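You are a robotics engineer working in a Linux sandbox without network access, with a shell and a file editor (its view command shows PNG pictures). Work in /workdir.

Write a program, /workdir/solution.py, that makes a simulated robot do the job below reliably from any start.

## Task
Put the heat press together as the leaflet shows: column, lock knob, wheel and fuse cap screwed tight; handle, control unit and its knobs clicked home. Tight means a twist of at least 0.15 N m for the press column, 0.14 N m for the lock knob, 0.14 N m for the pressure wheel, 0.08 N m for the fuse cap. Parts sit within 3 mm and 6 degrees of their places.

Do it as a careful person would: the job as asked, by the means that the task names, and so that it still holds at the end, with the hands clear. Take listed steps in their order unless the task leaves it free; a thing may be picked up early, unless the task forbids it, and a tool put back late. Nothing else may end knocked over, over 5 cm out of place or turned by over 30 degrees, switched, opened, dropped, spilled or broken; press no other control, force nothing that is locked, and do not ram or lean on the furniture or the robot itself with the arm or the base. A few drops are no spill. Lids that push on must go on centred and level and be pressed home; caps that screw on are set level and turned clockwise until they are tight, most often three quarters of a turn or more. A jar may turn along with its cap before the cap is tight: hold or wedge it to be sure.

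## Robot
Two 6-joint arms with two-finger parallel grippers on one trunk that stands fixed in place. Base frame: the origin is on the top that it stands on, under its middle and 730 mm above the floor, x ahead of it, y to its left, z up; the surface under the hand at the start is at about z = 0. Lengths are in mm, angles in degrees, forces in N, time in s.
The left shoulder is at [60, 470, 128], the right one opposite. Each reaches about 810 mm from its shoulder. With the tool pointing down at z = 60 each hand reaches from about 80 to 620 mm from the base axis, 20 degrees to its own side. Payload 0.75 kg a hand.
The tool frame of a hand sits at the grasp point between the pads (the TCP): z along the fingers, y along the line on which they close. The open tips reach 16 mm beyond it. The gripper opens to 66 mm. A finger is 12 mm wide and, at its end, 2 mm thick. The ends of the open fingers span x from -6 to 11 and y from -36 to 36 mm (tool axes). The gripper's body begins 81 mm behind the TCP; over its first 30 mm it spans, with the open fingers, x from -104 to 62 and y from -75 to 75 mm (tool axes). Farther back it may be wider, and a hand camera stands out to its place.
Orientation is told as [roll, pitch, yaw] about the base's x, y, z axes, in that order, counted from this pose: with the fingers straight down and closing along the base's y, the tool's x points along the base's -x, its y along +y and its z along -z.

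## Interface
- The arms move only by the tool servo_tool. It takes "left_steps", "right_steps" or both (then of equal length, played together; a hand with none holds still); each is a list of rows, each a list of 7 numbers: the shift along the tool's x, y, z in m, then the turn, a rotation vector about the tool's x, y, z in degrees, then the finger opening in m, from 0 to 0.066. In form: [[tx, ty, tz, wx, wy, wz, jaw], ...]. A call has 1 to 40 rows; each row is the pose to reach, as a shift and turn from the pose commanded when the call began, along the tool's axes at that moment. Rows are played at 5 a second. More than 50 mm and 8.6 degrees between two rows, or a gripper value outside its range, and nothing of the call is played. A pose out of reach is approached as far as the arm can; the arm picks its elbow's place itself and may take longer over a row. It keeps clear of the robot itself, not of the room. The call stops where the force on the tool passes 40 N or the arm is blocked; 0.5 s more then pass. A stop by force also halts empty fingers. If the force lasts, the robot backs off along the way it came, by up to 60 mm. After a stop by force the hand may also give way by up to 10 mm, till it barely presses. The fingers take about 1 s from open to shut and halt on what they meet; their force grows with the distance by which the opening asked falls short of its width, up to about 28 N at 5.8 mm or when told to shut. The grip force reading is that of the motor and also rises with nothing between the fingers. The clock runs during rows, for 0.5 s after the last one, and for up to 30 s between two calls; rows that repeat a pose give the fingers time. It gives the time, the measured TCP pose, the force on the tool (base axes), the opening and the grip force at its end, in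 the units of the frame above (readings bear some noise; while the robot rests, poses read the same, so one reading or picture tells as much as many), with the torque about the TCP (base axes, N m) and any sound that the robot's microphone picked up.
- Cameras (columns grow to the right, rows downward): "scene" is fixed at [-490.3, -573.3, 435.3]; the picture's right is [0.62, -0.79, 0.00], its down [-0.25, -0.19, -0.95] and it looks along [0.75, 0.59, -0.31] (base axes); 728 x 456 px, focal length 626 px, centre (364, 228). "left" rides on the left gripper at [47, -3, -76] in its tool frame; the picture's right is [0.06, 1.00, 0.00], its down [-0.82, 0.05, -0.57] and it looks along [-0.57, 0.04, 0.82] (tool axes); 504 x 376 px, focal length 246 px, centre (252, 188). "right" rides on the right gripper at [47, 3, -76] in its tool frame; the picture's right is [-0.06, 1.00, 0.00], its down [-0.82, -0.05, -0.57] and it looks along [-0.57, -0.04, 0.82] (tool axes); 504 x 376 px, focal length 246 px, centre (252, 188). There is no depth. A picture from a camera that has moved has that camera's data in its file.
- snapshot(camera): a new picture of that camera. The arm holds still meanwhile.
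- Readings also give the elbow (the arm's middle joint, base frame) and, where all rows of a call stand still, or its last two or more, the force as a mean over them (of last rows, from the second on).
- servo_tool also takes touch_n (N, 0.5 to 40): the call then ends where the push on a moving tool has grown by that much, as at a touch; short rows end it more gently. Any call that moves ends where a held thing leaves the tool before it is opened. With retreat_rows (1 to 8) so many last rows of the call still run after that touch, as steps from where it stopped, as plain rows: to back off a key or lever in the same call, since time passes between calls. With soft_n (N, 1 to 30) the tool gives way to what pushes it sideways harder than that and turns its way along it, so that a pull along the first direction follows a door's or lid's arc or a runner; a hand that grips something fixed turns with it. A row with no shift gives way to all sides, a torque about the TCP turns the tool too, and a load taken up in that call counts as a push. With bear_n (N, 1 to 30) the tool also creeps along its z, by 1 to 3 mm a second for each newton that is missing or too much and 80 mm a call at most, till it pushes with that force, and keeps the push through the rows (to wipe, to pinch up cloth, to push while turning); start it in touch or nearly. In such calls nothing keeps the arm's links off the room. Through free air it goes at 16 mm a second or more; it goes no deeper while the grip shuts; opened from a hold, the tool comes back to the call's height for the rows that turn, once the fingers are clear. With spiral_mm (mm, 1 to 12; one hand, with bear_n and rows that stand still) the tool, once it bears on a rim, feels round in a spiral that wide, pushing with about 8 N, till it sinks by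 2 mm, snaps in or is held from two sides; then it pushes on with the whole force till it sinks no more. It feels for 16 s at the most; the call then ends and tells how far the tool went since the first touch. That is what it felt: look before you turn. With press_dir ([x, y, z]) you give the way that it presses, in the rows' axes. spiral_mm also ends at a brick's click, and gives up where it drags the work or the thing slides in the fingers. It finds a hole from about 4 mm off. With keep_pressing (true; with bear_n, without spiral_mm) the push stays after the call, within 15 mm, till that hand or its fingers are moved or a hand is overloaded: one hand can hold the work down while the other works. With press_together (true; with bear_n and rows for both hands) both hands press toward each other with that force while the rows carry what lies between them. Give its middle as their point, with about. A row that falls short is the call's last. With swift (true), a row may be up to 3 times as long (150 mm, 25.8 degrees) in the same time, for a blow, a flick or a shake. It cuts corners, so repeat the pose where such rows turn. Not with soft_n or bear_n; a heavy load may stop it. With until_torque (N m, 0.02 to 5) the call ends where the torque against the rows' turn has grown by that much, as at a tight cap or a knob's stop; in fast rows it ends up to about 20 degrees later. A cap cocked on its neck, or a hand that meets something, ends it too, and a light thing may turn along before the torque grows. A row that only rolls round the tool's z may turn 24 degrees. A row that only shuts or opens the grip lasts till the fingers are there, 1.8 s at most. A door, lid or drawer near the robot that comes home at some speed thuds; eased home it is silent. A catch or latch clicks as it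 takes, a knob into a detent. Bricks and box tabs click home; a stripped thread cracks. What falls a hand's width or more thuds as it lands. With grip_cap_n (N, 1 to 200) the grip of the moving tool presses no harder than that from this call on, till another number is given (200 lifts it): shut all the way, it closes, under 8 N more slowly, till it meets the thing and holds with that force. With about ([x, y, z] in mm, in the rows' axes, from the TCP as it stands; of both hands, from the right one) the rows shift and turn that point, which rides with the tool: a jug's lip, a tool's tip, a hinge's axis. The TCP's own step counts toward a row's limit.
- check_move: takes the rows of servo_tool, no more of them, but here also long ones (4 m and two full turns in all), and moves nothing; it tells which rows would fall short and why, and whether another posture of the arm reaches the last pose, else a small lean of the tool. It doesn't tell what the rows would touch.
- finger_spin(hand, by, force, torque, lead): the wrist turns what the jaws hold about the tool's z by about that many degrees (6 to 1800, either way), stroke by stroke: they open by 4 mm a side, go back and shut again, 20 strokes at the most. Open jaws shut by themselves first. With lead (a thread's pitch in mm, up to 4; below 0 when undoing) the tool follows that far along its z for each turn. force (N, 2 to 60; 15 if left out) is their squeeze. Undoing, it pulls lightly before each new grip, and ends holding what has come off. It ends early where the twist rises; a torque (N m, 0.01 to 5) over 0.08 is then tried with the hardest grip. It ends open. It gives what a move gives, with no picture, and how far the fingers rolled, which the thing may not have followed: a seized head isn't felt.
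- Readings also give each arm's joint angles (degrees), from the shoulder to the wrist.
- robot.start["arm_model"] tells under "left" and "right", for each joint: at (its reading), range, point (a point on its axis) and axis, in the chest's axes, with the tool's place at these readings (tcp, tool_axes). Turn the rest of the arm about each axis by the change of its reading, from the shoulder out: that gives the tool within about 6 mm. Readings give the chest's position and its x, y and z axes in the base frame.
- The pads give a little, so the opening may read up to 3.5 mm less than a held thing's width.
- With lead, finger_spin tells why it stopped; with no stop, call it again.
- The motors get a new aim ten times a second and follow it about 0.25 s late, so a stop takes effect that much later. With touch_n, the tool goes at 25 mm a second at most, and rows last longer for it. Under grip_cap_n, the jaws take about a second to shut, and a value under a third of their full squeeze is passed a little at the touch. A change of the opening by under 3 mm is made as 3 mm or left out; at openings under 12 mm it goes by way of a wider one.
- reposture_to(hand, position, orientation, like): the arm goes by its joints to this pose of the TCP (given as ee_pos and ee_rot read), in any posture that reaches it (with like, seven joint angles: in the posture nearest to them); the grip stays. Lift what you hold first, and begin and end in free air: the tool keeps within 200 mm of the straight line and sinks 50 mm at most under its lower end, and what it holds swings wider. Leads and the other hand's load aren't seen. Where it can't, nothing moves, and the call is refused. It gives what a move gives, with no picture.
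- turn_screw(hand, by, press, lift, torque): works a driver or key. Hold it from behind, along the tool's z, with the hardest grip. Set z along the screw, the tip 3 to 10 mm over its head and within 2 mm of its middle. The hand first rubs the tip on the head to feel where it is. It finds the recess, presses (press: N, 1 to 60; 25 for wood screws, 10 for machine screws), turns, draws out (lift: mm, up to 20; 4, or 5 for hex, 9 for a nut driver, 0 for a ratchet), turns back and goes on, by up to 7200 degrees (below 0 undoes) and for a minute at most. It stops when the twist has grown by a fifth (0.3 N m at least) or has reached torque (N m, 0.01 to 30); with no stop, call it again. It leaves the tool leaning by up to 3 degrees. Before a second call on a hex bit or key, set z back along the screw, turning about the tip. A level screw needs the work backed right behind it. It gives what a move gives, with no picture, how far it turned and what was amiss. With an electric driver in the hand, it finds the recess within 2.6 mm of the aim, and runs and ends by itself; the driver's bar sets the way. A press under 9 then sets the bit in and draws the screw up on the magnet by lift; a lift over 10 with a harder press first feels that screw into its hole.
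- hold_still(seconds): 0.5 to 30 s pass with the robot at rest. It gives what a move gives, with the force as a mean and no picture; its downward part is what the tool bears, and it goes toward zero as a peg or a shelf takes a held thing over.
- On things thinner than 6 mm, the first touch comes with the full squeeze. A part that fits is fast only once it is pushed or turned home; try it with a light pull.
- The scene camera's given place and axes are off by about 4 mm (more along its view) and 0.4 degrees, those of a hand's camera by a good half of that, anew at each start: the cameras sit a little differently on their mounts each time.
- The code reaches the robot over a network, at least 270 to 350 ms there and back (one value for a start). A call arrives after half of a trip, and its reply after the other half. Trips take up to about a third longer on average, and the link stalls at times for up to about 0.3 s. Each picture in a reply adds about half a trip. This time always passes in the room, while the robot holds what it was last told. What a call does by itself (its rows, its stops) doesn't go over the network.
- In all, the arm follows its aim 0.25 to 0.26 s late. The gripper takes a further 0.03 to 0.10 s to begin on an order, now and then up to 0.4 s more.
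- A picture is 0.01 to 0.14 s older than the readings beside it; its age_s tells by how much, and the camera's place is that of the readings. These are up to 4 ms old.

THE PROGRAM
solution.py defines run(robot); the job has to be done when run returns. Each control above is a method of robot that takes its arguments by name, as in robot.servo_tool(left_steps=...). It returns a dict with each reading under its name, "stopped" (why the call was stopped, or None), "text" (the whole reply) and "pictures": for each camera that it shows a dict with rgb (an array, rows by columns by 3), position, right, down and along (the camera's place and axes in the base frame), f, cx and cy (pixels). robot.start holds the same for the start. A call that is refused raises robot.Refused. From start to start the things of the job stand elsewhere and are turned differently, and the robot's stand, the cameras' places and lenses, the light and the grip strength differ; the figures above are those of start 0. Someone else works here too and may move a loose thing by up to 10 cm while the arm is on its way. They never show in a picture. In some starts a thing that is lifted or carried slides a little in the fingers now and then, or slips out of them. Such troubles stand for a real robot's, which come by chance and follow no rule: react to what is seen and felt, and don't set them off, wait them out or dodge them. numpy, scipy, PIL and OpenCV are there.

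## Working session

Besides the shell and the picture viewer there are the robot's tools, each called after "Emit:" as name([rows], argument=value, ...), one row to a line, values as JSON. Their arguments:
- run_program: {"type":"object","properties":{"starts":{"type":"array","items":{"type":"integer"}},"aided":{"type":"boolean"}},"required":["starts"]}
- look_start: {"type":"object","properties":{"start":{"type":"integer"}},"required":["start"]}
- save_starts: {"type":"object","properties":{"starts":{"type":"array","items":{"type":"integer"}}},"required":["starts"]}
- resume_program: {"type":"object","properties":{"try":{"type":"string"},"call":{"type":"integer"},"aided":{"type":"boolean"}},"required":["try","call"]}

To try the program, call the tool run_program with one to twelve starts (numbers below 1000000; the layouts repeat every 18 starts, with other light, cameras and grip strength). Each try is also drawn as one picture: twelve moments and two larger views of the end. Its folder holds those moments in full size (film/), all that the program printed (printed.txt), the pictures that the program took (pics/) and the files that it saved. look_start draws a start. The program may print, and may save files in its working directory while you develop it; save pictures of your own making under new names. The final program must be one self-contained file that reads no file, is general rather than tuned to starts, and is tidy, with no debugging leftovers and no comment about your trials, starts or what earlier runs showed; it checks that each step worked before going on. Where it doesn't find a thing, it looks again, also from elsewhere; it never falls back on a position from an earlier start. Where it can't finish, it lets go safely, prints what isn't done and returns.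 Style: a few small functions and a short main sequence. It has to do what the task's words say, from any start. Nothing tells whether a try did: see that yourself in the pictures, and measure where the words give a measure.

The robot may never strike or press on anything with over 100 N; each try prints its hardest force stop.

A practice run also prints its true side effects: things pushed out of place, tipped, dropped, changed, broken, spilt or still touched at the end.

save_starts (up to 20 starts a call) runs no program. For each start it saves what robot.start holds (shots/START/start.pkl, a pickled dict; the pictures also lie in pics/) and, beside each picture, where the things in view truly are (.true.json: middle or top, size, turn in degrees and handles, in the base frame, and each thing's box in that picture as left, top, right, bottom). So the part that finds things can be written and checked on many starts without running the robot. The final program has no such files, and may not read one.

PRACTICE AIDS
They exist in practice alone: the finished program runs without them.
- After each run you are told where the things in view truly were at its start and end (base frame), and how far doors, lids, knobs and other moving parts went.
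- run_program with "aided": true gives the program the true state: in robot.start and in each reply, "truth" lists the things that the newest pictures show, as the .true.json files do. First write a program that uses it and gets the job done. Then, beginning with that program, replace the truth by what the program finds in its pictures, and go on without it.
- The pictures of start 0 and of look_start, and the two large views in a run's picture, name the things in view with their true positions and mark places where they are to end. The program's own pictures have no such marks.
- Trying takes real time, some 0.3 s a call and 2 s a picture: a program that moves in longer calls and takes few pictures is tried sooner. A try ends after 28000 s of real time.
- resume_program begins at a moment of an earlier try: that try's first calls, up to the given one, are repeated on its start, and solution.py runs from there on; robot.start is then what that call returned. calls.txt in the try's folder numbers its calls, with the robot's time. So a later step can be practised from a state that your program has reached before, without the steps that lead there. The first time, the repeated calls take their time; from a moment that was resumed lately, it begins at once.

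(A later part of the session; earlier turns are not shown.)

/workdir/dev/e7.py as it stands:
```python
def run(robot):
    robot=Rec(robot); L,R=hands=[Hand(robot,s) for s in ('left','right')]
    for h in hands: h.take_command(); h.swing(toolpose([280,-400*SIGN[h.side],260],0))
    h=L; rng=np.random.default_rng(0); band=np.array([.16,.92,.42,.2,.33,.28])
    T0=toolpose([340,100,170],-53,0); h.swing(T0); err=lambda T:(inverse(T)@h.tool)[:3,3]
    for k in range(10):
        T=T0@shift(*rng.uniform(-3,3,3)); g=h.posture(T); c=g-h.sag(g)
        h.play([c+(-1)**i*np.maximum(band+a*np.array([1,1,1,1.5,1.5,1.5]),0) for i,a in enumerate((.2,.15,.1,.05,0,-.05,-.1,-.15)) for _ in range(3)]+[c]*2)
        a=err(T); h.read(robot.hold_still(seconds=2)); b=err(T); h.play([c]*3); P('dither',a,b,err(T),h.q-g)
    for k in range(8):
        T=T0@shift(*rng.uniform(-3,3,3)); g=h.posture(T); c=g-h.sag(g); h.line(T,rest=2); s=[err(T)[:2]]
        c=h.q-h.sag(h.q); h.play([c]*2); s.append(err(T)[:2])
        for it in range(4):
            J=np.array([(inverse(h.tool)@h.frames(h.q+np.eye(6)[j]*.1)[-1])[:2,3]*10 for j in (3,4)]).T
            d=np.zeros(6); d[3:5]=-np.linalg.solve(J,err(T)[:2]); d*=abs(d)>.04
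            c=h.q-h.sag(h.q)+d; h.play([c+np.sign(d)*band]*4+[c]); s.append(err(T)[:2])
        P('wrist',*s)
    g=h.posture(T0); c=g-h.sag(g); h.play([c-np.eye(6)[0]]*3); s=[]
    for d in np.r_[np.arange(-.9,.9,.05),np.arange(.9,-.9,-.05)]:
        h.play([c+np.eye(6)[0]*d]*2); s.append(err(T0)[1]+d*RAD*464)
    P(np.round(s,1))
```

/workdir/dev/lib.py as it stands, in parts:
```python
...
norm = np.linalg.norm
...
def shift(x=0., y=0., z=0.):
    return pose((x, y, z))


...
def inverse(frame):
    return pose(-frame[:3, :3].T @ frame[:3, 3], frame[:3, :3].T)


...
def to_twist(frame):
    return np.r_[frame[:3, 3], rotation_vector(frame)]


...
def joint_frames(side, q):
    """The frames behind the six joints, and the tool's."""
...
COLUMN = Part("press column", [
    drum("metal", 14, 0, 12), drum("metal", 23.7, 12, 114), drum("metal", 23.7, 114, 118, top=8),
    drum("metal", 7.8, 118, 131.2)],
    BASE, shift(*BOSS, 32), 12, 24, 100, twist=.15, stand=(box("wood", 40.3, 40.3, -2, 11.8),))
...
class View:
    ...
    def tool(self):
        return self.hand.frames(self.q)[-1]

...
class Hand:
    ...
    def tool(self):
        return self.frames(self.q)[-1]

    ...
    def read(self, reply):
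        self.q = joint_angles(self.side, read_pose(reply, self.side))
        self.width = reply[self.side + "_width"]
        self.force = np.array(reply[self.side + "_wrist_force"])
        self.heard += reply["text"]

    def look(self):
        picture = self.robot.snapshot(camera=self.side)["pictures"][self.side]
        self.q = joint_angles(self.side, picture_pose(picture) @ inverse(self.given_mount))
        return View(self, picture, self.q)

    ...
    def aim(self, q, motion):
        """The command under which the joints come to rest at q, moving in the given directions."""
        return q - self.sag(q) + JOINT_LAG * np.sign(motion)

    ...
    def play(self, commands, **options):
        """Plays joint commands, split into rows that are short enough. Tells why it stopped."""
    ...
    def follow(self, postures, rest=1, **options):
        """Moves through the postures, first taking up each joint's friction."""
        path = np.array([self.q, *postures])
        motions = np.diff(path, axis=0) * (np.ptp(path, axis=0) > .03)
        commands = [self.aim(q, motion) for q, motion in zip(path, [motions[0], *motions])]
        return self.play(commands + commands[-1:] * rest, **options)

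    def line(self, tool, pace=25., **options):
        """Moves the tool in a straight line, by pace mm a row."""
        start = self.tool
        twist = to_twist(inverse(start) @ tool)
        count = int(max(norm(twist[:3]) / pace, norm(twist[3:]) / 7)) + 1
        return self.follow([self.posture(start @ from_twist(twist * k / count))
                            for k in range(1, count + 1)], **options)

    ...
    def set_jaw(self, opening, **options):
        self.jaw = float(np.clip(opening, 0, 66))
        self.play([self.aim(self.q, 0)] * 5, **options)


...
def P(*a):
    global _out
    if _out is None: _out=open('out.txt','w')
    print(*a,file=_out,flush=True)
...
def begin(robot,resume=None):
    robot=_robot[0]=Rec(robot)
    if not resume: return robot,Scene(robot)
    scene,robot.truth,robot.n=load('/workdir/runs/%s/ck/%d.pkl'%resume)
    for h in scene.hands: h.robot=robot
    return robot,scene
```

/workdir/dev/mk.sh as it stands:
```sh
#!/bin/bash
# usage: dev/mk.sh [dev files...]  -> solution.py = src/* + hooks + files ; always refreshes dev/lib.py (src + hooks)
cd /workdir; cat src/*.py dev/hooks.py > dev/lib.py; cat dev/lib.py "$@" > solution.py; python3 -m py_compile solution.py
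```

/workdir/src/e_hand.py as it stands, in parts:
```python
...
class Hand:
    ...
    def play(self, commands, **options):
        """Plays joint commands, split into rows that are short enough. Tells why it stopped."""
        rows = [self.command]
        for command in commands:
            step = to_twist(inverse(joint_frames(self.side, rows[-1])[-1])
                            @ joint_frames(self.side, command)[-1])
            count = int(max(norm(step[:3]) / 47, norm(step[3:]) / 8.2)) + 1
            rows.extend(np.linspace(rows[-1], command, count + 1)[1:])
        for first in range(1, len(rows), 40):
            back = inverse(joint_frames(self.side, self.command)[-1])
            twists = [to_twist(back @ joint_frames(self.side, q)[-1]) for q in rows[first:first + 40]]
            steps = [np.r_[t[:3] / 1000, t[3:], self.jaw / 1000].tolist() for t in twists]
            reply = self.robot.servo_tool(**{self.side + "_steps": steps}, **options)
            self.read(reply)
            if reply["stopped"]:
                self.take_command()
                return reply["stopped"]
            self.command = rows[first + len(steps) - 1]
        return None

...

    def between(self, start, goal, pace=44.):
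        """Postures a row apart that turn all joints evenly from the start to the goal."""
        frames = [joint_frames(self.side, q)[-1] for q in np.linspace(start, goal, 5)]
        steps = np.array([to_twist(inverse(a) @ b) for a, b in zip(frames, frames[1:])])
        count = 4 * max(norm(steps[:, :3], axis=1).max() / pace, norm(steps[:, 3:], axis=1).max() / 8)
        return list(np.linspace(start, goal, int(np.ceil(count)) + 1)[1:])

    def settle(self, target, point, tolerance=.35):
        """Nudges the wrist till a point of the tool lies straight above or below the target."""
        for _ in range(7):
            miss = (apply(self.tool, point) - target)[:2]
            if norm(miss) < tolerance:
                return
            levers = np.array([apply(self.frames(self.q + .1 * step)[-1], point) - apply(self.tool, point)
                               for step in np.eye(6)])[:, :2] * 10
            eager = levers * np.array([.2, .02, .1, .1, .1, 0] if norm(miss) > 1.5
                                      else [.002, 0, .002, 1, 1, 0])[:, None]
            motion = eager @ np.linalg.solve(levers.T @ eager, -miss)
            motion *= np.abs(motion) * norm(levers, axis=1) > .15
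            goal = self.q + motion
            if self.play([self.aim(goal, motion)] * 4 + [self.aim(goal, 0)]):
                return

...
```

Emit:
run_program(starts=[6], aided=true)

```text
start 6: the program ran to its end; ended at 238 s after 59 calls; force stops 0; side effects: lp column is still touched; picture: runs/011_start6/film.png
truly, at the start (base frame, mm): heat press base middle [330.0, 112.0, 25.0], turned -96.0 degrees; lower platen middle [265.0, 425.0, 15.0], turned 15.0 degrees; silicone pad middle [320.0, 335.0, 11.0], turned -4.0 degrees; heater head middle [400.0, 442.0, 54.0], turned -90.0 degrees; coil spring middle [50.0, 328.0, 13.0], turned 47.0 degrees; spacer tube middle [109.0, 264.0, 40.0], turned 29.0 degrees; press arm middle [475.0, 417.0, 18.0], turned 0.0 degrees; press column middle [465.0, 298.0, 73.0], turned -90.0 degrees; lock knob middle [52.0, -92.0, 12.0], turned -155.0 degrees; pressure wheel middle [264.0, -93.0, 17.0], turned 34.0 degrees; handle rod middle [460.0, -285.0, 48.0], turned -90.0 degrees; handle grip middle [124.0, -290.0, 13.0], turned -98.0 degrees; control unit middle [425.0, -125.0, 34.0], turned -90.0 degrees; heat knob middle [331.0, -108.0, 13.0], turned 50.0 degrees; time knob middle [369.0, -180.0, 13.0], turned -19.0 degrees; fuse cap middle [488.0, -369.0, 7.0], turned -140.0 degrees
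truly, at the end (base frame, mm): heat press base middle [330.0, 113.0, 25.0], turned -96.0 degrees; lower platen middle [265.0, 425.0, 15.0], turned 15.0 degrees; silicone pad middle [320.0, 335.0, 11.0], turned -4.0 degrees; heater head middle [400.0, 442.0, 54.0], turned -90.0 degrees; coil spring middle [50.0, 328.0, 13.0], turned 47.0 degrees; spacer tube middle [109.0, 264.0, 40.0], turned 29.0 degrees; press arm middle [475.0, 417.0, 18.0], turned 0.0 degrees; press column middle [399.0, 145.0, 106.0], turned 56.0 degrees; lock knob middle [52.0, -92.0, 12.0], turned -155.0 degrees; pressure wheel middle [264.0, -93.0, 17.0], turned 34.0 degrees; handle rod middle [460.0, -285.0, 48.0], turned -90.0 degrees; handle grip middle [124.0, -290.0, 13.0], turned -98.0 degrees; control unit middle [425.0, -125.0, 34.0], turned -90.0 degrees; heat knob middle [331.0, -108.0, 13.0], turned 50.0 degrees; time knob middle [369.0, -180.0, 13.0], turned -19.0 degrees; fuse cap middle [488.0, -369.0, 7.0], turned -140.0 degrees
```

```bash
cd /workdir && d=$(ls -d runs/* | tail -1); cat $d/out.txt | cut -c1-420
```

```text
fingers True
 6 see base q0.89 n419 d[-3.2 -2.   2.  -1.1  0.1  0.6] err [ 0.  -0.  -0.9] tilt 0/0.0
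fingers True
 8 see base q0.80 n424 d[ 1.6  0.1 -1.1  0.2 -0.2 -0.2] err [ 0.   0.  -0.9] tilt 0/0.0
 10 see base q0.77 n406 d[-1.7  0.4 -1.3  0.4  0.5  0.2] err [ 0.   0.  -0.9] tilt 0/0.0
 12 see base q0.93 n366 d[ 0.3 -0.3 -1.1  0.1  0.   0.3] err [ 0.  -0.  -0.9] tilt 0/0.0
 14 see base q0.91 n403 d[ 0.  -0.4 -0.4 -0.1  0.  -0.1] err [ 0.  -0.  -0.9] tilt 0/0.0
 16 see base q0.95 n356 d[ 0.2 -1.  -0.  -0.2 -0.5 -0.1] err [ 0.   0.  -0.9] tilt 0/0.0
[ 0.06  0.47  0.    0.04 -0.38 -0.65 -0.46 -0.59 -1.63 -0.16 -0.53 -0.01 -1.13 -2.16 -1.26 -0.02  0.02 -0.1 ]
fingers True
 19 see base q0.93 n347 d[ 2.2  8.5 -1.4  2.5 -1.5  0.6] err [ 0.   0.1 -0.9] tilt 0/0.0
fingers True
 21 see base q0.92 n390 d[ 0.6 -0.1 -0.9  0.1 -0.3  0. ] err [ 0.   0.1 -0.9] tilt 0/0.0
 23 see base q0.88 n453 d[-0.7 -1.5  0.4 -0.3  0.2  0.3] err [ 0.   0.1 -0.9] tilt 0/0.0
 25 see base q0.88 n364 d[ 0.3 -1.4  0.6  0.  -0.   0.2] err [ 0.   0.1 -0.9] tilt 0/0.0
 27 see base q0.90 n446 d[-0.1  0.3  0.   0.1 -0.   0.2] err [ 0.   0.1 -0.9] tilt 0/0.0
 29 see base q0.81 n435 d[ 0.6  0.4 -0.5  0.3  0.   0. ] err [ 0.   0.1 -0.9] tilt 0/0.0
[-0.59  0.16  0.05  2.6  -0.09  0.55  1.59 -2.53 -2.47  0.54 -0.11 -0.15  0.98 -1.02  5.47 -0.01  0.08 -0.  ]
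== CHECKPOINT calibrated call 30
 32 see press column q0.81 n149 d[ 0.8 -0.1 -1.   0.2 -0.2  0.2] err [-0.4 -0.6 -0.4] tilt 0/0.1
 36 see press column q0.82 n213 d[-0.2  0.2  0.9  0.2 -0.1  0.1] err [-0.3 -0.4 -0.4] tilt 0/0.1
   at grasp [ 0.42 -0.21 -1.77  0.16  0.01  0.37]
   width 23.1 moved [ 0.23 -0.12 -1.96  0.09 -0.14  0.43]
 38 load press column q0.79 n96 d[-0.3  0.   0.1 -0.1  0.1  0. ] err [-0.2 -0.4 -0.3] tilt 0/0.1
 40 load press column q0.86 n94 d[ 1.   1.4 -0.   0.8 -0.5  0. ] err [-0.1 -0.4 -0.5] tilt 0/0.3
 42 load press column q0.65 n94 d[-0.2 -0.1 -0.   0.   0.1  0. ] err [-0.9 -0.9 -0.6] tilt 0/0.6
 42 see base q0.97 n149 d[ 0.7  0.3 -0.   0.   0.1 -0.1] err [ 0.1  0.1 -0.9] tilt 0/0.1
== CHECKPOINT above call 42
    part-goal [ 0.04  0.15 12.35 -0.4   0.16 -0.03] F [ 2.2 -0.5 -2.1] w 23.1
   TRUE press column [400.0, 146.0, 110.0] yaw -51.0 tilt 0 z [44.0, 176.0]
   TRUE heat press base [330.0, 112.0, 25.0] yaw -96.0 tilt 0 z [0.0, 49.0]
   12 part-goal [-0.17 -0.88  9.84 -0.27  0.2  -0.13] F [ 10.7 -10.2  -0.9] w 23.1
   TRUE press column [399.0, 145.0, 107.0] yaw -50.0 tilt 0 z [41.0, 174.0]
   9 part-goal [ 0.12 -0.72  9.74 -0.14  0.01 -0.13] F [ 12.2 -10.4   4.8] w 23.1
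   TRUE press column [399.0, 145.0, 107.0] yaw -50.0 tilt 0 z [41.0, 174.0]
   6 part-goal [ 0.32 -0.19  9.74  0.17 -0.05 -0.23] F [-0.2  0.6 11. ] w 23.1
   TRUE press column [399.0, 145.0, 107.0] yaw -50.0 tilt 0 z [41.0, 174.0]
== CHECKPOINT set call 53
   [54 finger_spin t=143.9] fingers rolled: 253.0 / strokes: 5 / stopped: the arm has no room for the strokes
   spin part-goal [ -1.79  -2.71   7.24   0.96   1.58 160.46] F [ 3.7 -4.4  4.1] w 23.8
[43.6, 23.0, 0.0, 72.8, 0.4, 85.0, -146.7] [-0.16, -0.12, 0.07]
   TRUE press column [399.0, 145.0, 106.0] yaw 57.0 tilt 0 z [40.0, 172.0]
   TRUE heat press base [330.0, 113.0, 25.0] yaw -96.0 tilt 0 z [0.0, 49.0]
   [56 finger_spin t=205.0] fingers rolled: 2.0 / strokes: 2
   spin part-goal [ -3.23  -3.26   2.74   1.51   0.45 131.26] F [-0.5  1.1  0.7] w 66.1
[44.3, 22.9, 0.0, 73.8, -0.4, 84.2, -175.2] [-0.04, -0.15, -0.02]
   TRUE press column [399.0, 145.0, 106.0] yaw 57.0 tilt 0 z [40.0, 172.0]
   TRUE heat press base [330.0, 113.0, 25.0] yaw -96.0 tilt 0 z [0.0, 49.0]
   [58 finger_spin t=236.8] fingers rolled: 3.0 / strokes: 3 / stopped: the arm has no room for the strokes
   spin part-goal [ -5.25   0.24   2.85   1.98   0.02 131.15] F [ 6.4 -2.9  4.3] w 23.4
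[44.1, 22.8, 0.0, 74.0, -0.9, 84.3, -175.4] [-0.02, 0.37, 0.02]
   TRUE press column [399.0, 145.0, 106.0] yaw 56.0 tilt 0 z [40.0, 172.0]
   TRUE heat press base [330.0, 113.0, 25.0] yaw -96.0 tilt 0 z [0.0, 49.0]
```

```bash
cd /workdir && python3 - <<'EOF'
s=open('dev/e8.py').read()
open('dev/ex.py','w').write(s[:s.index('def run(')])
EOF
cat > dev/e8.py <<'EOF'
def run(robot):
    robot,scene=begin(robot,('011_start6',53)); part=COLUMN; h=scene.hands[0]; E=np.eye(6)[5]
    h.set_jaw(32); h.follow([np.r_[h.q[:5],160]]); h.jaw=0; h.play([h.aim(h.q,0)]*6,grip_cap_n=12); c=h.command.copy()
    def step(a,**kw):
        h.play([np.r_[c[:5],a]]*2,**kw); r=robot.log[-1][2]; q=h.q[5]; h.look(); t=robot.truth
        P(a,'lag %.1f'%(q-a),r['left_torque'],'F',h.force,'w',h.width,r['left_grip_force'],'col',t['press column']['yaw'],t['press column']['foot_top_z'],'base',t['heat press base']['yaw'],t['heat press base']['centre'],'z %.1f'%h.tool[2,3])
    for a in (140,60,0,-40,-60,-70,-80,-90,-100,-110,-130,-160): step(a)
    h.set_jaw(32); h.follow([np.r_[h.q[:5],100]]); h.jaw=0; h.play([h.aim(h.q,0)]*6,grip_cap_n=200); c=h.command.copy()
    for a in (98,96,93,90,80,60,20,-60): step(a)
    h.set_jaw(40); h.line(shift(z=60)@h.tool)
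EOF
dev/mk.sh dev/aid.py dev/ex.py dev/e8.py
```

```text
(no output)
```

Emit:
resume_program(try="011_start6", call=53, aided=true)

```text
start 6: the program ran to its end; ended at 178 s after 48 calls; force stops 0; side effects: none; picture: runs/012_start6/film.png
truly, at the start (base frame, mm): heat press base middle [330.0, 112.0, 25.0], turned -96.0 degrees; lower platen middle [265.0, 425.0, 15.0], turned 15.0 degrees; silicone pad middle [320.0, 335.0, 11.0], turned -4.0 degrees; heater head middle [400.0, 442.0, 54.0], turned -90.0 degrees; coil spring middle [50.0, 328.0, 13.0], turned 47.0 degrees; spacer tube middle [109.0, 264.0, 40.0], turned 29.0 degrees; press arm middle [475.0, 417.0, 18.0], turned 0.0 degrees; press column middle [465.0, 298.0, 73.0], turned -90.0 degrees; lock knob middle [52.0, -92.0, 12.0], turned -155.0 degrees; pressure wheel middle [264.0, -93.0, 17.0], turned 34.0 degrees; handle rod middle [460.0, -285.0, 48.0], turned -90.0 degrees; handle grip middle [124.0, -290.0, 13.0], turned -98.0 degrees; control unit middle [425.0, -125.0, 34.0], turned -90.0 degrees; heat knob middle [331.0, -108.0, 13.0], turned 50.0 degrees; time knob middle [369.0, -180.0, 13.0], turned -19.0 degrees; fuse cap middle [488.0, -369.0, 7.0], turned -140.0 degrees
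truly, at the end (base frame, mm): heat press base middle [330.0, 113.0, 25.0], turned -96.0 degrees; lower platen middle [265.0, 425.0, 15.0], turned 15.0 degrees; silicone pad middle [320.0, 335.0, 11.0], turned -4.0 degrees; heater head middle [400.0, 442.0, 54.0], turned -90.0 degrees; coil spring middle [50.0, 328.0, 13.0], turned 47.0 degrees; spacer tube middle [109.0, 264.0, 40.0], turned 29.0 degrees; press arm middle [475.0, 417.0, 18.0], turned 0.0 degrees; fuse middle [385.0, -285.0, 21.0], turned -90.0 degrees; press column middle [399.0, 145.0, 105.0], turned -171.0 degrees; lock knob middle [52.0, -92.0, 12.0], turned -155.0 degrees; pressure wheel middle [264.0, -93.0, 17.0], turned 34.0 degrees; handle rod middle [460.0, -285.0, 48.0], turned -90.0 degrees; handle grip middle [124.0, -290.0, 13.0], turned -98.0 degrees; control unit middle [425.0, -125.0, 34.0], turned -90.0 degrees; heat knob middle [331.0, -108.0, 13.0], turned 50.0 degrees; time knob middle [369.0, -180.0, 13.0], turned -19.0 degrees
```

```bash
cd /workdir && d=$(ls -d runs/* | tail -1); cat $d/out.txt | cut -c1-420; sed -n '50,56p' runs/011_start6/calls.txt | cut -c1-200
```

```text
140 lag 0.1 [-0.09, -0.37, 0.05] F [ 0.2  1.5 -0.6] w 23.4 10.2 col -70.0 [41.0, 173.0] base -96.0 [330.0, 113.0, 25.0] z 153.8
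60 lag 0.3 [0.21, 0.07, 0.02] F [ 1.9 -1.9  0.8] w 23.4 9.3 col -150.0 [41.0, 173.0] base -96.0 [330.0, 113.0, 25.0] z 153.4
0 lag 0.3 [-0.16, -0.33, 0.0] F [-4.3  3.7 -1.3] w 23.4 9.8 col 150.0 [40.0, 173.0] base -96.0 [330.0, 113.0, 25.0] z 153.1
-40 lag 0.1 [-0.14, -0.35, 0.02] F [-4.9  4.8 -1.8] w 23.4 9.9 col 109.0 [40.0, 172.0] base -96.0 [330.0, 113.0, 25.0] z 153.1
-60 lag -0.0 [-0.13, -0.36, 0.04] F [-4.   3.7 -0.8] w 23.4 9.9 col 89.0 [40.0, 172.0] base -96.0 [330.0, 113.0, 25.0] z 152.9
-70 lag 0.3 [0.16, 0.28, 0.03] F [ 9.  -7.5  8. ] w 23.4 9.6 col 79.0 [40.0, 172.0] base -96.0 [330.0, 113.0, 25.0] z 152.6
-80 lag 0.3 [-0.13, -0.31, 0.04] F [-2.5  3.7 -1. ] w 23.4 9.3 col 69.0 [40.0, 172.0] base -96.0 [330.0, 113.0, 25.0] z 152.7
-90 lag 0.3 [-0.14, -0.26, 0.07] F [-1.   2.1 -0.6] w 23.4 10.1 col 59.0 [40.0, 172.0] base -96.0 [330.0, 113.0, 25.0] z 152.7
-100 lag 0.7 [-0.16, 0.0, 0.05] F [ 0.7  0.1 -0.1] w 23.4 9.8 col 50.0 [40.0, 172.0] base -96.0 [330.0, 113.0, 25.0] z 152.3
-110 lag 0.3 [0.31, 0.12, 0.06] F [ 6.8 -6.1  3.5] w 23.4 9.8 col 39.0 [40.0, 172.0] base -96.0 [330.0, 113.0, 25.0] z 152.7
-130 lag 0.0 [-0.21, -0.27, 0.05] F [-4.3  4.2 -1.6] w 23.4 9.3 col 19.0 [40.0, 172.0] base -96.0 [330.0, 113.0, 25.0] z 152.7
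-160 lag 0.3 [-0.13, -0.33, 0.08] F [-3.6  3.8 -1.4] w 23.4 9.5 col -11.0 [39.0, 172.0] base -96.0 [330.0, 113.0, 25.0] z 152.6
98 lag 0.3 [0.01, -0.26, 0.07] F [-2.5  2.  -0.4] w 23.4 32.8 col -13.0 [39.0, 172.0] base -96.0 [330.0, 113.0, 25.0] z 152.5
96 lag 0.3 [-0.03, 0.04, 0.07] F [ 4.6 -4.6  0. ] w 23.4 32.9 col -15.0 [39.0, 172.0] base -96.0 [330.0, 113.0, 25.0] z 152.2
93 lag 0.4 [-0.03, 0.12, 0.05] F [ 6.  -4.6 -0.1] w 23.4 32.3 col -18.0 [39.0, 172.0] base -96.0 [330.0, 113.0, 25.0] z 152.3
90 lag 0.4 [0.09, -0.16, 0.03] F [ 3.  -3.5  0.3] w 23.4 32.7 col -21.0 [39.0, 172.0] base -96.0 [330.0, 113.0, 25.0] z 152.3
80 lag 0.4 [-0.09, -0.42, 0.07] F [-4.7  3.7 -2. ] w 23.4 32.9 col -31.0 [39.0, 172.0] base -96.0 [330.0, 113.0, 25.0] z 152.3
60 lag 0.2 [-0.08, -0.38, 0.1] F [-4.8  4.  -1.7] w 23.4 33.3 col -51.0 [39.0, 172.0] base -96.0 [330.0, 113.0, 25.0] z 151.9
20 lag 0.7 [-0.3, -0.11, 0.06] F [-1.5  1.   0.1] w 23.4 32.6 col -90.0 [39.0, 171.0] base -96.0 [330.0, 113.0, 25.0] z 151.8
-60 lag 0.2 [0.0, -0.29, 0.08] F [-2.3  3.  -0.3] w 23.4 32.8 col -171.0 [38.0, 171.0] base -96.0 [330.0, 113.0, 25.0] z 151.2
50 106.9 s servo_tool
51 107.3 s snapshot
52 109.4 s servo_tool
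53 109.8 s snapshot
54 143.9 s finger_spin
55 144.2 s snapshot
56 205.0 s finger_spin
```

```bash
cd /workdir && cat > dev/e8.py <<'EOF'
def run(robot):
    robot,scene=begin(robot,('011_start6',53)); part=COLUMN; h=scene.hands[0]; E=np.eye(6)[5]
    def step(a,**kw):
        s=h.play([np.r_[c[:5],a]]*2,**kw); r=[x for x in robot.log if x[0]=='servo_tool'][-1][2]; q=r['left_joint angles'][-1]; h.look(); t=robot.truth
        P(a,'lag %.1f'%(q-a),r['left_torque'],'F',h.force,'w',h.width,r['left_grip_force'],'col',t['press column']['yaw'],t['press column']['foot_top_z'],'base',t['heat press base']['yaw'],t['heat press base']['centre'],'z %.1f'%h.tool[2,3]); return s or r['left_torque'][2]>.2
    done=False
    for k in range(6):
        h.set_jaw(32); h.follow([np.r_[h.q[:5],160]]); h.jaw=0; h.play([h.aim(h.q,0)]*6,grip_cap_n=12); c=h.command.copy()
        for a in (80,0,-80,-160):
            if step(a,until_torque=.15): done=True; break
        if done: break
    for cap in (12,200):
        h.set_jaw(32); h.follow([np.r_[h.q[:5],100]]); h.jaw=0; h.play([h.aim(h.q,0)]*6,grip_cap_n=cap); c=h.command.copy()
        for a in (98,96,93,90,80,60,20,-60): step(a)
    h.set_jaw(40); h.line(shift(z=60)@h.tool)
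EOF
dev/mk.sh dev/aid.py dev/ex.py dev/e8.py
```

```text
(no output)
```

Emit:
resume_program(try="011_start6", call=53, aided=true)

```text
start 6: the program crashed; ended at 135 s after 13 calls; force stops 0; side effects: none; picture: runs/013_start6/film.png
truly, at the start (base frame, mm): heat press base middle [330.0, 112.0, 25.0], turned -96.0 degrees; lower platen middle [265.0, 425.0, 15.0], turned 15.0 degrees; silicone pad middle [320.0, 335.0, 11.0], turned -4.0 degrees; heater head middle [400.0, 442.0, 54.0], turned -90.0 degrees; coil spring middle [50.0, 328.0, 13.0], turned 47.0 degrees; spacer tube middle [109.0, 264.0, 40.0], turned 29.0 degrees; press arm middle [475.0, 417.0, 18.0], turned 0.0 degrees; press column middle [465.0, 298.0, 73.0], turned -90.0 degrees; lock knob middle [52.0, -92.0, 12.0], turned -155.0 degrees; pressure wheel middle [264.0, -93.0, 17.0], turned 34.0 degrees; handle rod middle [460.0, -285.0, 48.0], turned -90.0 degrees; handle grip middle [124.0, -290.0, 13.0], turned -98.0 degrees; control unit middle [425.0, -125.0, 34.0], turned -90.0 degrees; heat knob middle [331.0, -108.0, 13.0], turned 50.0 degrees; time knob middle [369.0, -180.0, 13.0], turned -19.0 degrees; fuse cap middle [488.0, -369.0, 7.0], turned -140.0 degrees
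truly, at the end (base frame, mm): heat press base middle [330.0, 113.0, 25.0], turned -96.0 degrees; lower platen middle [265.0, 425.0, 15.0], turned 15.0 degrees; silicone pad middle [320.0, 335.0, 11.0], turned -4.0 degrees; heater head middle [400.0, 442.0, 54.0], turned -90.0 degrees; coil spring middle [50.0, 328.0, 13.0], turned 47.0 degrees; spacer tube middle [109.0, 264.0, 40.0], turned 29.0 degrees; press arm middle [475.0, 417.0, 18.0], turned 0.0 degrees; press column middle [399.0, 145.0, 106.0], turned -11.0 degrees; lock knob middle [52.0, -92.0, 12.0], turned -155.0 degrees; pressure wheel middle [264.0, -93.0, 17.0], turned 34.0 degrees; handle rod middle [460.0, -285.0, 48.0], turned -90.0 degrees; handle grip middle [124.0, -290.0, 13.0], turned -98.0 degrees; control unit middle [425.0, -125.0, 34.0], turned -90.0 degrees; heat knob middle [331.0, -108.0, 13.0], turned 50.0 degrees; time knob middle [369.0, -180.0, 13.0], turned -19.0 degrees; fuse cap middle [488.0, -369.0, 7.0], turned -140.0 degrees
Traceback (most recent call last):
  File "solution.py", line 981, in run
    h.set_jaw(32); h.follow([np.r_[h.q[:5],160]]); h.jaw=0; h.play([h.aim(h.q,0)]*6,grip_cap_n=12); c=h.command.copy()
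                   ~~~~~~~~^^^^^^^^^^^^^^^^^^^^^^
  File "solution.py", line 573, in follow
    return self.play(commands + commands[-1:] * rest, **options)
           ~~~~~~~~~^^^^^^^^^^^^^^^^^^^^^^^^^^^^^^^^^^^^^^^^^^^^
  File "solution.py", line 560, in play
    reply = self.robot.servo_tool(**{self.side + "_steps": steps}, **options)
  File "solution.py", line 866, in g
    try: d=f(**kw)
           ~^^^^^^
Refused: row 2 steps farther than a row can; nothing moved
```

```bash
cd /workdir && d=$(ls -d runs/* | tail -1); cat $d/out.txt | cut -c1-420
```

```text
80 lag 0.2 [-0.09, -0.26, 0.03] F [-3.   2.1  0. ] w 23.4 10.1 col -130.0 [41.0, 173.0] base -96.0 [330.0, 113.0, 25.0] z 154.1
0 lag 0.7 [-0.05, 0.1, 0.09] F [ 1.6 -0.1  1. ] w 23.4 9.5 col 150.0 [40.0, 173.0] base -96.0 [330.0, 113.0, 25.0] z 153.4
-80 lag 0.6 [-0.34, -0.18, 0.08] F [-1.   1.8 -0.1] w 23.4 9.1 col 70.0 [40.0, 172.0] base -96.0 [330.0, 113.0, 25.0] z 153.3
-160 lag 0.3 [-0.28, -0.17, 0.03] F [-2.6  3.1  0.4] w 23.4 10.0 col -11.0 [39.0, 172.0] base -96.0 [330.0, 113.0, 25.0] z 153.0
   REFUSED 66 servo_tool row 2 steps farther than a row can; nothing moved
```

```bash
cd /workdir && python3 - <<'EOF'
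s=open('src/e_hand.py').read()
a=s.index('        for command in commands:'); b=s.index('        for first in range(1')
s=s[:a]+'''        for command in commands:
            rows += self.between(rows[-1], command, 48) or [command]
'''+s[b:]
a=s.index('    def between('); b=s.index('    def settle(')
s=s[:a]+'''    def between(self, start, goal, pace=42.):
        """Postures a row apart that turn all joints evenly from the start to the goal."""
        frames = [joint_frames(self.side, q)[-1] for q in np.linspace(start, goal, 5)]
        steps = 4 * np.array([to_twist(inverse(a) @ b) for a, b in zip(frames, frames[1:])])
        degrees = pace / (2.2 if np.array_equal(start[:5], goal[:5]) else 5.8)
        count = max(norm(steps[:, :3], axis=1).max() / pace, norm(steps[:, 3:], axis=1).max() / degrees)
        return list(np.linspace(start, goal, int(np.ceil(count)) + 1)[1:])

'''+s[b:]
open('src/e_hand.py','w').write(s)
EOF
dev/mk.sh dev/aid.py dev/ex.py dev/e8.py
```

```text
(no output)
```

Emit:
resume_program(try="011_start6", call=53, aided=true)

```text
start 6: the program ran to its end; ended at 255 s after 96 calls; force stops 0; side effects: none; picture: runs/014_start6/film.png
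truly, at the start (base frame, mm): heat press base middle [330.0, 112.0, 25.0], turned -96.0 degrees; lower platen middle [265.0, 425.0, 15.0], turned 15.0 degrees; silicone pad middle [320.0, 335.0, 11.0], turned -4.0 degrees; heater head middle [400.0, 442.0, 54.0], turned -90.0 degrees; coil spring middle [50.0, 328.0, 13.0], turned 47.0 degrees; spacer tube middle [109.0, 264.0, 40.0], turned 29.0 degrees; press arm middle [475.0, 417.0, 18.0], turned 0.0 degrees; press column middle [465.0, 298.0, 73.0], turned -90.0 degrees; lock knob middle [52.0, -92.0, 12.0], turned -155.0 degrees; pressure wheel middle [264.0, -93.0, 17.0], turned 34.0 degrees; handle rod middle [460.0, -285.0, 48.0], turned -90.0 degrees; handle grip middle [124.0, -290.0, 13.0], turned -98.0 degrees; control unit middle [425.0, -125.0, 34.0], turned -90.0 degrees; heat knob middle [331.0, -108.0, 13.0], turned 50.0 degrees; time knob middle [369.0, -180.0, 13.0], turned -19.0 degrees; fuse cap middle [488.0, -369.0, 7.0], turned -140.0 degrees
truly, at the end (base frame, mm): heat press base middle [342.0, 112.0, 25.0], turned -101.0 degrees; lower platen middle [265.0, 425.0, 15.0], turned 15.0 degrees; silicone pad middle [320.0, 335.0, 11.0], turned -4.0 degrees; heater head middle [400.0, 442.0, 54.0], turned -90.0 degrees; coil spring middle [50.0, 328.0, 13.0], turned 47.0 degrees; spacer tube middle [109.0, 264.0, 40.0], turned 29.0 degrees; press arm middle [475.0, 417.0, 18.0], turned 0.0 degrees; press column middle [413.0, 139.0, 99.0], turned -55.0 degrees; lock knob middle [52.0, -92.0, 12.0], turned -155.0 degrees; pressure wheel middle [264.0, -93.0, 17.0], turned 34.0 degrees; handle rod middle [460.0, -285.0, 48.0], turned -90.0 degrees; handle grip middle [124.0, -290.0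, 13.0], turned -98.0 degrees; control unit middle [425.0, -125.0, 34.0], turned -90.0 degrees; heat knob middle [331.0, -108.0, 13.0], turned 50.0 degrees; time knob middle [369.0, -180.0, 13.0], turned -19.0 degrees; fuse cap middle [488.0, -369.0, 7.0], turned -140.0 degrees
```

```bash
cd /workdir && d=$(ls -d runs/* | tail -1); cat $d/out.txt | cut -c1-420
```

```text
80 lag 0.5 [0.19, 0.09, 0.05] F [ 6.4 -6.8  6.4] w 23.4 10.0 col -130.0 [41.0, 173.0] base -96.0 [330.0, 113.0, 25.0] z 151.8
0 lag 0.1 [0.23, 0.27, 0.09] F [ 2.5 -3.   2.9] w 23.4 9.8 col 148.0 [40.0, 173.0] base -96.0 [330.0, 113.0, 25.0] z 151.4
-80 lag 0.4 [0.23, 0.26, 0.1] F [ 4.8 -3.   3.2] w 23.4 9.9 col 69.0 [40.0, 172.0] base -96.0 [330.0, 113.0, 25.0] z 151.2
-160 lag 0.5 [-0.2, -0.23, 0.08] F [-8.6  7.4 -4.9] w 23.4 10.1 col -12.0 [39.0, 172.0] base -96.0 [330.0, 113.0, 25.0] z 151.2
80 lag 0.1 [-0.23, -0.39, 0.02] F [-4.2  3.3 -3.2] w 23.4 10.0 col -88.0 [39.0, 171.0] base -96.0 [330.0, 113.0, 25.0] z 149.9
0 lag 0.6 [-0.01, 0.08, 0.05] F [ 5.  -6.4 -0.1] w 23.4 9.9 col -167.0 [38.0, 171.0] base -96.0 [330.0, 113.0, 25.0] z 150.2
-80 lag 0.6 [-0.26, -0.2, 0.07] F [ 2.1 -4.1  0.5] w 23.4 9.7 col 113.0 [38.0, 170.0] base -96.0 [330.0, 113.0, 25.0] z 150.1
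-160 lag 0.5 [-0.2, -0.15, 0.08] F [-1.6  0.   0.4] w 23.4 10.2 col 33.0 [38.0, 170.0] base -96.0 [330.0, 113.0, 25.0] z 149.6
80 lag 0.3 [-0.08, -0.21, 0.09] F [-0.9  2.4 -4. ] w 23.4 9.8 col -43.0 [37.0, 170.0] base -96.0 [330.0, 113.0, 25.0] z 148.8
0 lag 0.1 [-0.25, -0.34, 0.0] F [ 0.8 -1.  -0.9] w 23.4 10.1 col -123.0 [37.0, 169.0] base -96.0 [330.0, 113.0, 25.0] z 148.6
-80 lag 0.5 [-0.28, -0.14, 0.09] F [ 6.6 -5.6  0. ] w 23.4 9.7 col 157.0 [36.0, 169.0] base -96.0 [330.0, 113.0, 25.0] z 148.4
-160 lag 0.1 [-0.21, -0.37, 0.04] F [-2.6  1.9 -2.2] w 23.4 9.5 col 77.0 [36.0, 168.0] base -96.0 [330.0, 113.0, 25.0] z 148.5
80 lag 0.4 [0.11, 0.11, 0.12] F [ 5.2 -3.5  0.8] w 23.4 10.3 col 1.0 [35.0, 168.0] base -96.0 [330.0, 113.0, 25.0] z 146.9
0 lag 0.4 [-0.28, -0.26, 0.01] F [1.5 0.6 0.3] w 23.4 10.0 col -77.0 [35.0, 167.0] base -96.0 [330.0, 113.0, 25.0] z 147.0
-80 lag 0.0 [-0.19, -0.41, 0.07] F [-1.5  0.4 -2.2] w 23.4 9.8 col -158.0 [35.0, 167.0] base -96.0 [330.0, 113.0, 25.0] z 146.7
-160 lag 0.1 [-0.18, -0.32, 0.05] F [ 0.7 -1.5  0. ] w 23.4 9.8 col 122.0 [34.0, 167.0] base -96.0 [330.0, 113.0, 25.0] z 146.9
80 lag 0.3 [0.1, 0.22, 0.01] F [ 2.8 -2.7 -0.1] w 23.4 9.8 col 45.0 [34.0, 166.0] base -96.0 [330.0, 113.0, 25.0] z 147.4
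0 lag 0.9 [-0.34, -0.12, 0.13] F [-2.9  3.3 -1.6] w 23.4 9.6 col -30.0 [33.0, 166.0] base -96.0 [330.0, 113.0, 25.0] z 147.3
-80 lag 0.7 [-0.12, -0.23, 0.17] F [-1.   1.5 -0.9] w 23.8 10.6 col -38.0 [33.0, 166.0] base -96.0 [330.0, 113.0, 25.0] z 147.4
-160 lag 0.7 [-0.04, -0.16, 0.25] F [ 7.8 -6.9  0. ] w 23.1 12.8 col -38.0 [33.0, 166.0] base -96.0 [330.0, 113.0, 25.0] z 148.7
98 lag 0.1 [0.37, 0.26, 0.07] F [ 0.7 -1.9  6.2] w 23.8 10.1 col -38.0 [33.0, 166.0] base -96.0 [330.0, 113.0, 25.0] z 148.1
96 lag 0.5 [-0.1, -0.17, 0.09] F [-9.2  6.7  0.4] w 23.8 10.1 col -38.0 [33.0, 166.0] base -96.0 [330.0, 113.0, 25.0] z 148.0
93 lag 0.5 [-0.25, -0.14, 0.12] F [-7.8  7.5  1. ] w 23.8 9.9 col -39.0 [33.0, 166.0] base -96.0 [330.0, 113.0, 25.0] z 148.3
90 lag 0.6 [0.03, -0.08, 0.04] F [-2.8  1.5  0.3] w 23.8 10.0 col -39.0 [33.0, 166.0] base -96.0 [330.0, 113.0, 25.0] z 148.3
80 lag 0.6 [-0.05, 0.11, 0.22] F [-3.4  1.3  1. ] w 23.4 9.4 col -39.0 [33.0, 166.0] base -96.0 [330.0, 113.0, 25.0] z 148.5
60 lag 0.7 [0.19, 0.11, 0.16] F [-4.9  2.8 -0.3] w 23.4 9.4 col -39.0 [33.0, 166.0] base -96.0 [330.0, 113.0, 25.0] z 148.2
20 lag 0.4 [-0.03, -0.01, 0.06] F [ 0.4 -1.8  0.7] w 23.4 9.5 col -39.0 [33.0, 166.0] base -96.0 [330.0, 113.0, 25.0] z 148.2
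-60 lag 0.9 [-0.12, -0.06, 0.19] F [-2.4 -1.  -0.1] w 23.8 10.6 col -42.0 [33.0, 166.0] base -96.0 [330.0, 113.0, 25.0] z 148.4
98 lag 1.3 [0.32, 0.31, 0.31] F [ 4.5 -4.5  4.9] w 23.1 33.2 col -42.0 [33.0, 166.0] base -96.0 [330.0, 113.0, 25.0] z 148.8
96 lag 1.4 [0.31, 0.21, 0.34] F [ 3.4 -4.9  4.9] w 23.1 33.3 col -44.0 [33.0, 166.0] base -96.0 [330.0, 113.0, 25.0] z 148.6
93 lag 1.3 [0.05, -0.08, 0.32] F [ 1.3 -2.9  2. ] w 23.1 32.8 col -47.0 [33.0, 166.0] base -96.0 [330.0, 113.0, 25.0] z 148.7
90 lag 1.3 [0.19, 0.07, 0.3] F [ 3.8 -4.3  5.3] w 23.1 33.2 col -50.0 [33.0, 166.0] base -96.0 [330.0, 113.0, 25.0] z 148.6
80 lag 1.0 [-0.13, -0.21, 0.2] F [-6.2  3.9  0.6] w 22.8 32.7 col -50.0 [33.0, 166.0] base -96.0 [330.0, 113.0, 25.0] z 148.6
60 lag 1.3 [-0.12, -0.28, 0.3] F [-10.8   6.7   1.5] w 20.6 32.7 col -50.0 [33.0, 166.0] base -96.0 [330.0, 113.0, 25.0] z 148.6
   [143 servo_tool t=245.3] stopped in row 3 (left hand): the held thing left the tool; the commanded pose is now the measured one
20 lag 0.8 [0.06, 0.13, -0.04] F [ 0.9 -1.4 -1.4] w 0.0 26.0 col -53.0 [33.0, 166.0] base -99.0 [338.0, 113.0, 25.0] z 149.9
-60 lag 0.7 [0.07, 0.44, 0.21] F [-1.4 11.9  8.1] w 0.0 26.3 col -54.0 [33.0, 166.0] base -100.0 [339.0, 112.0, 25.0] z 151.1
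```

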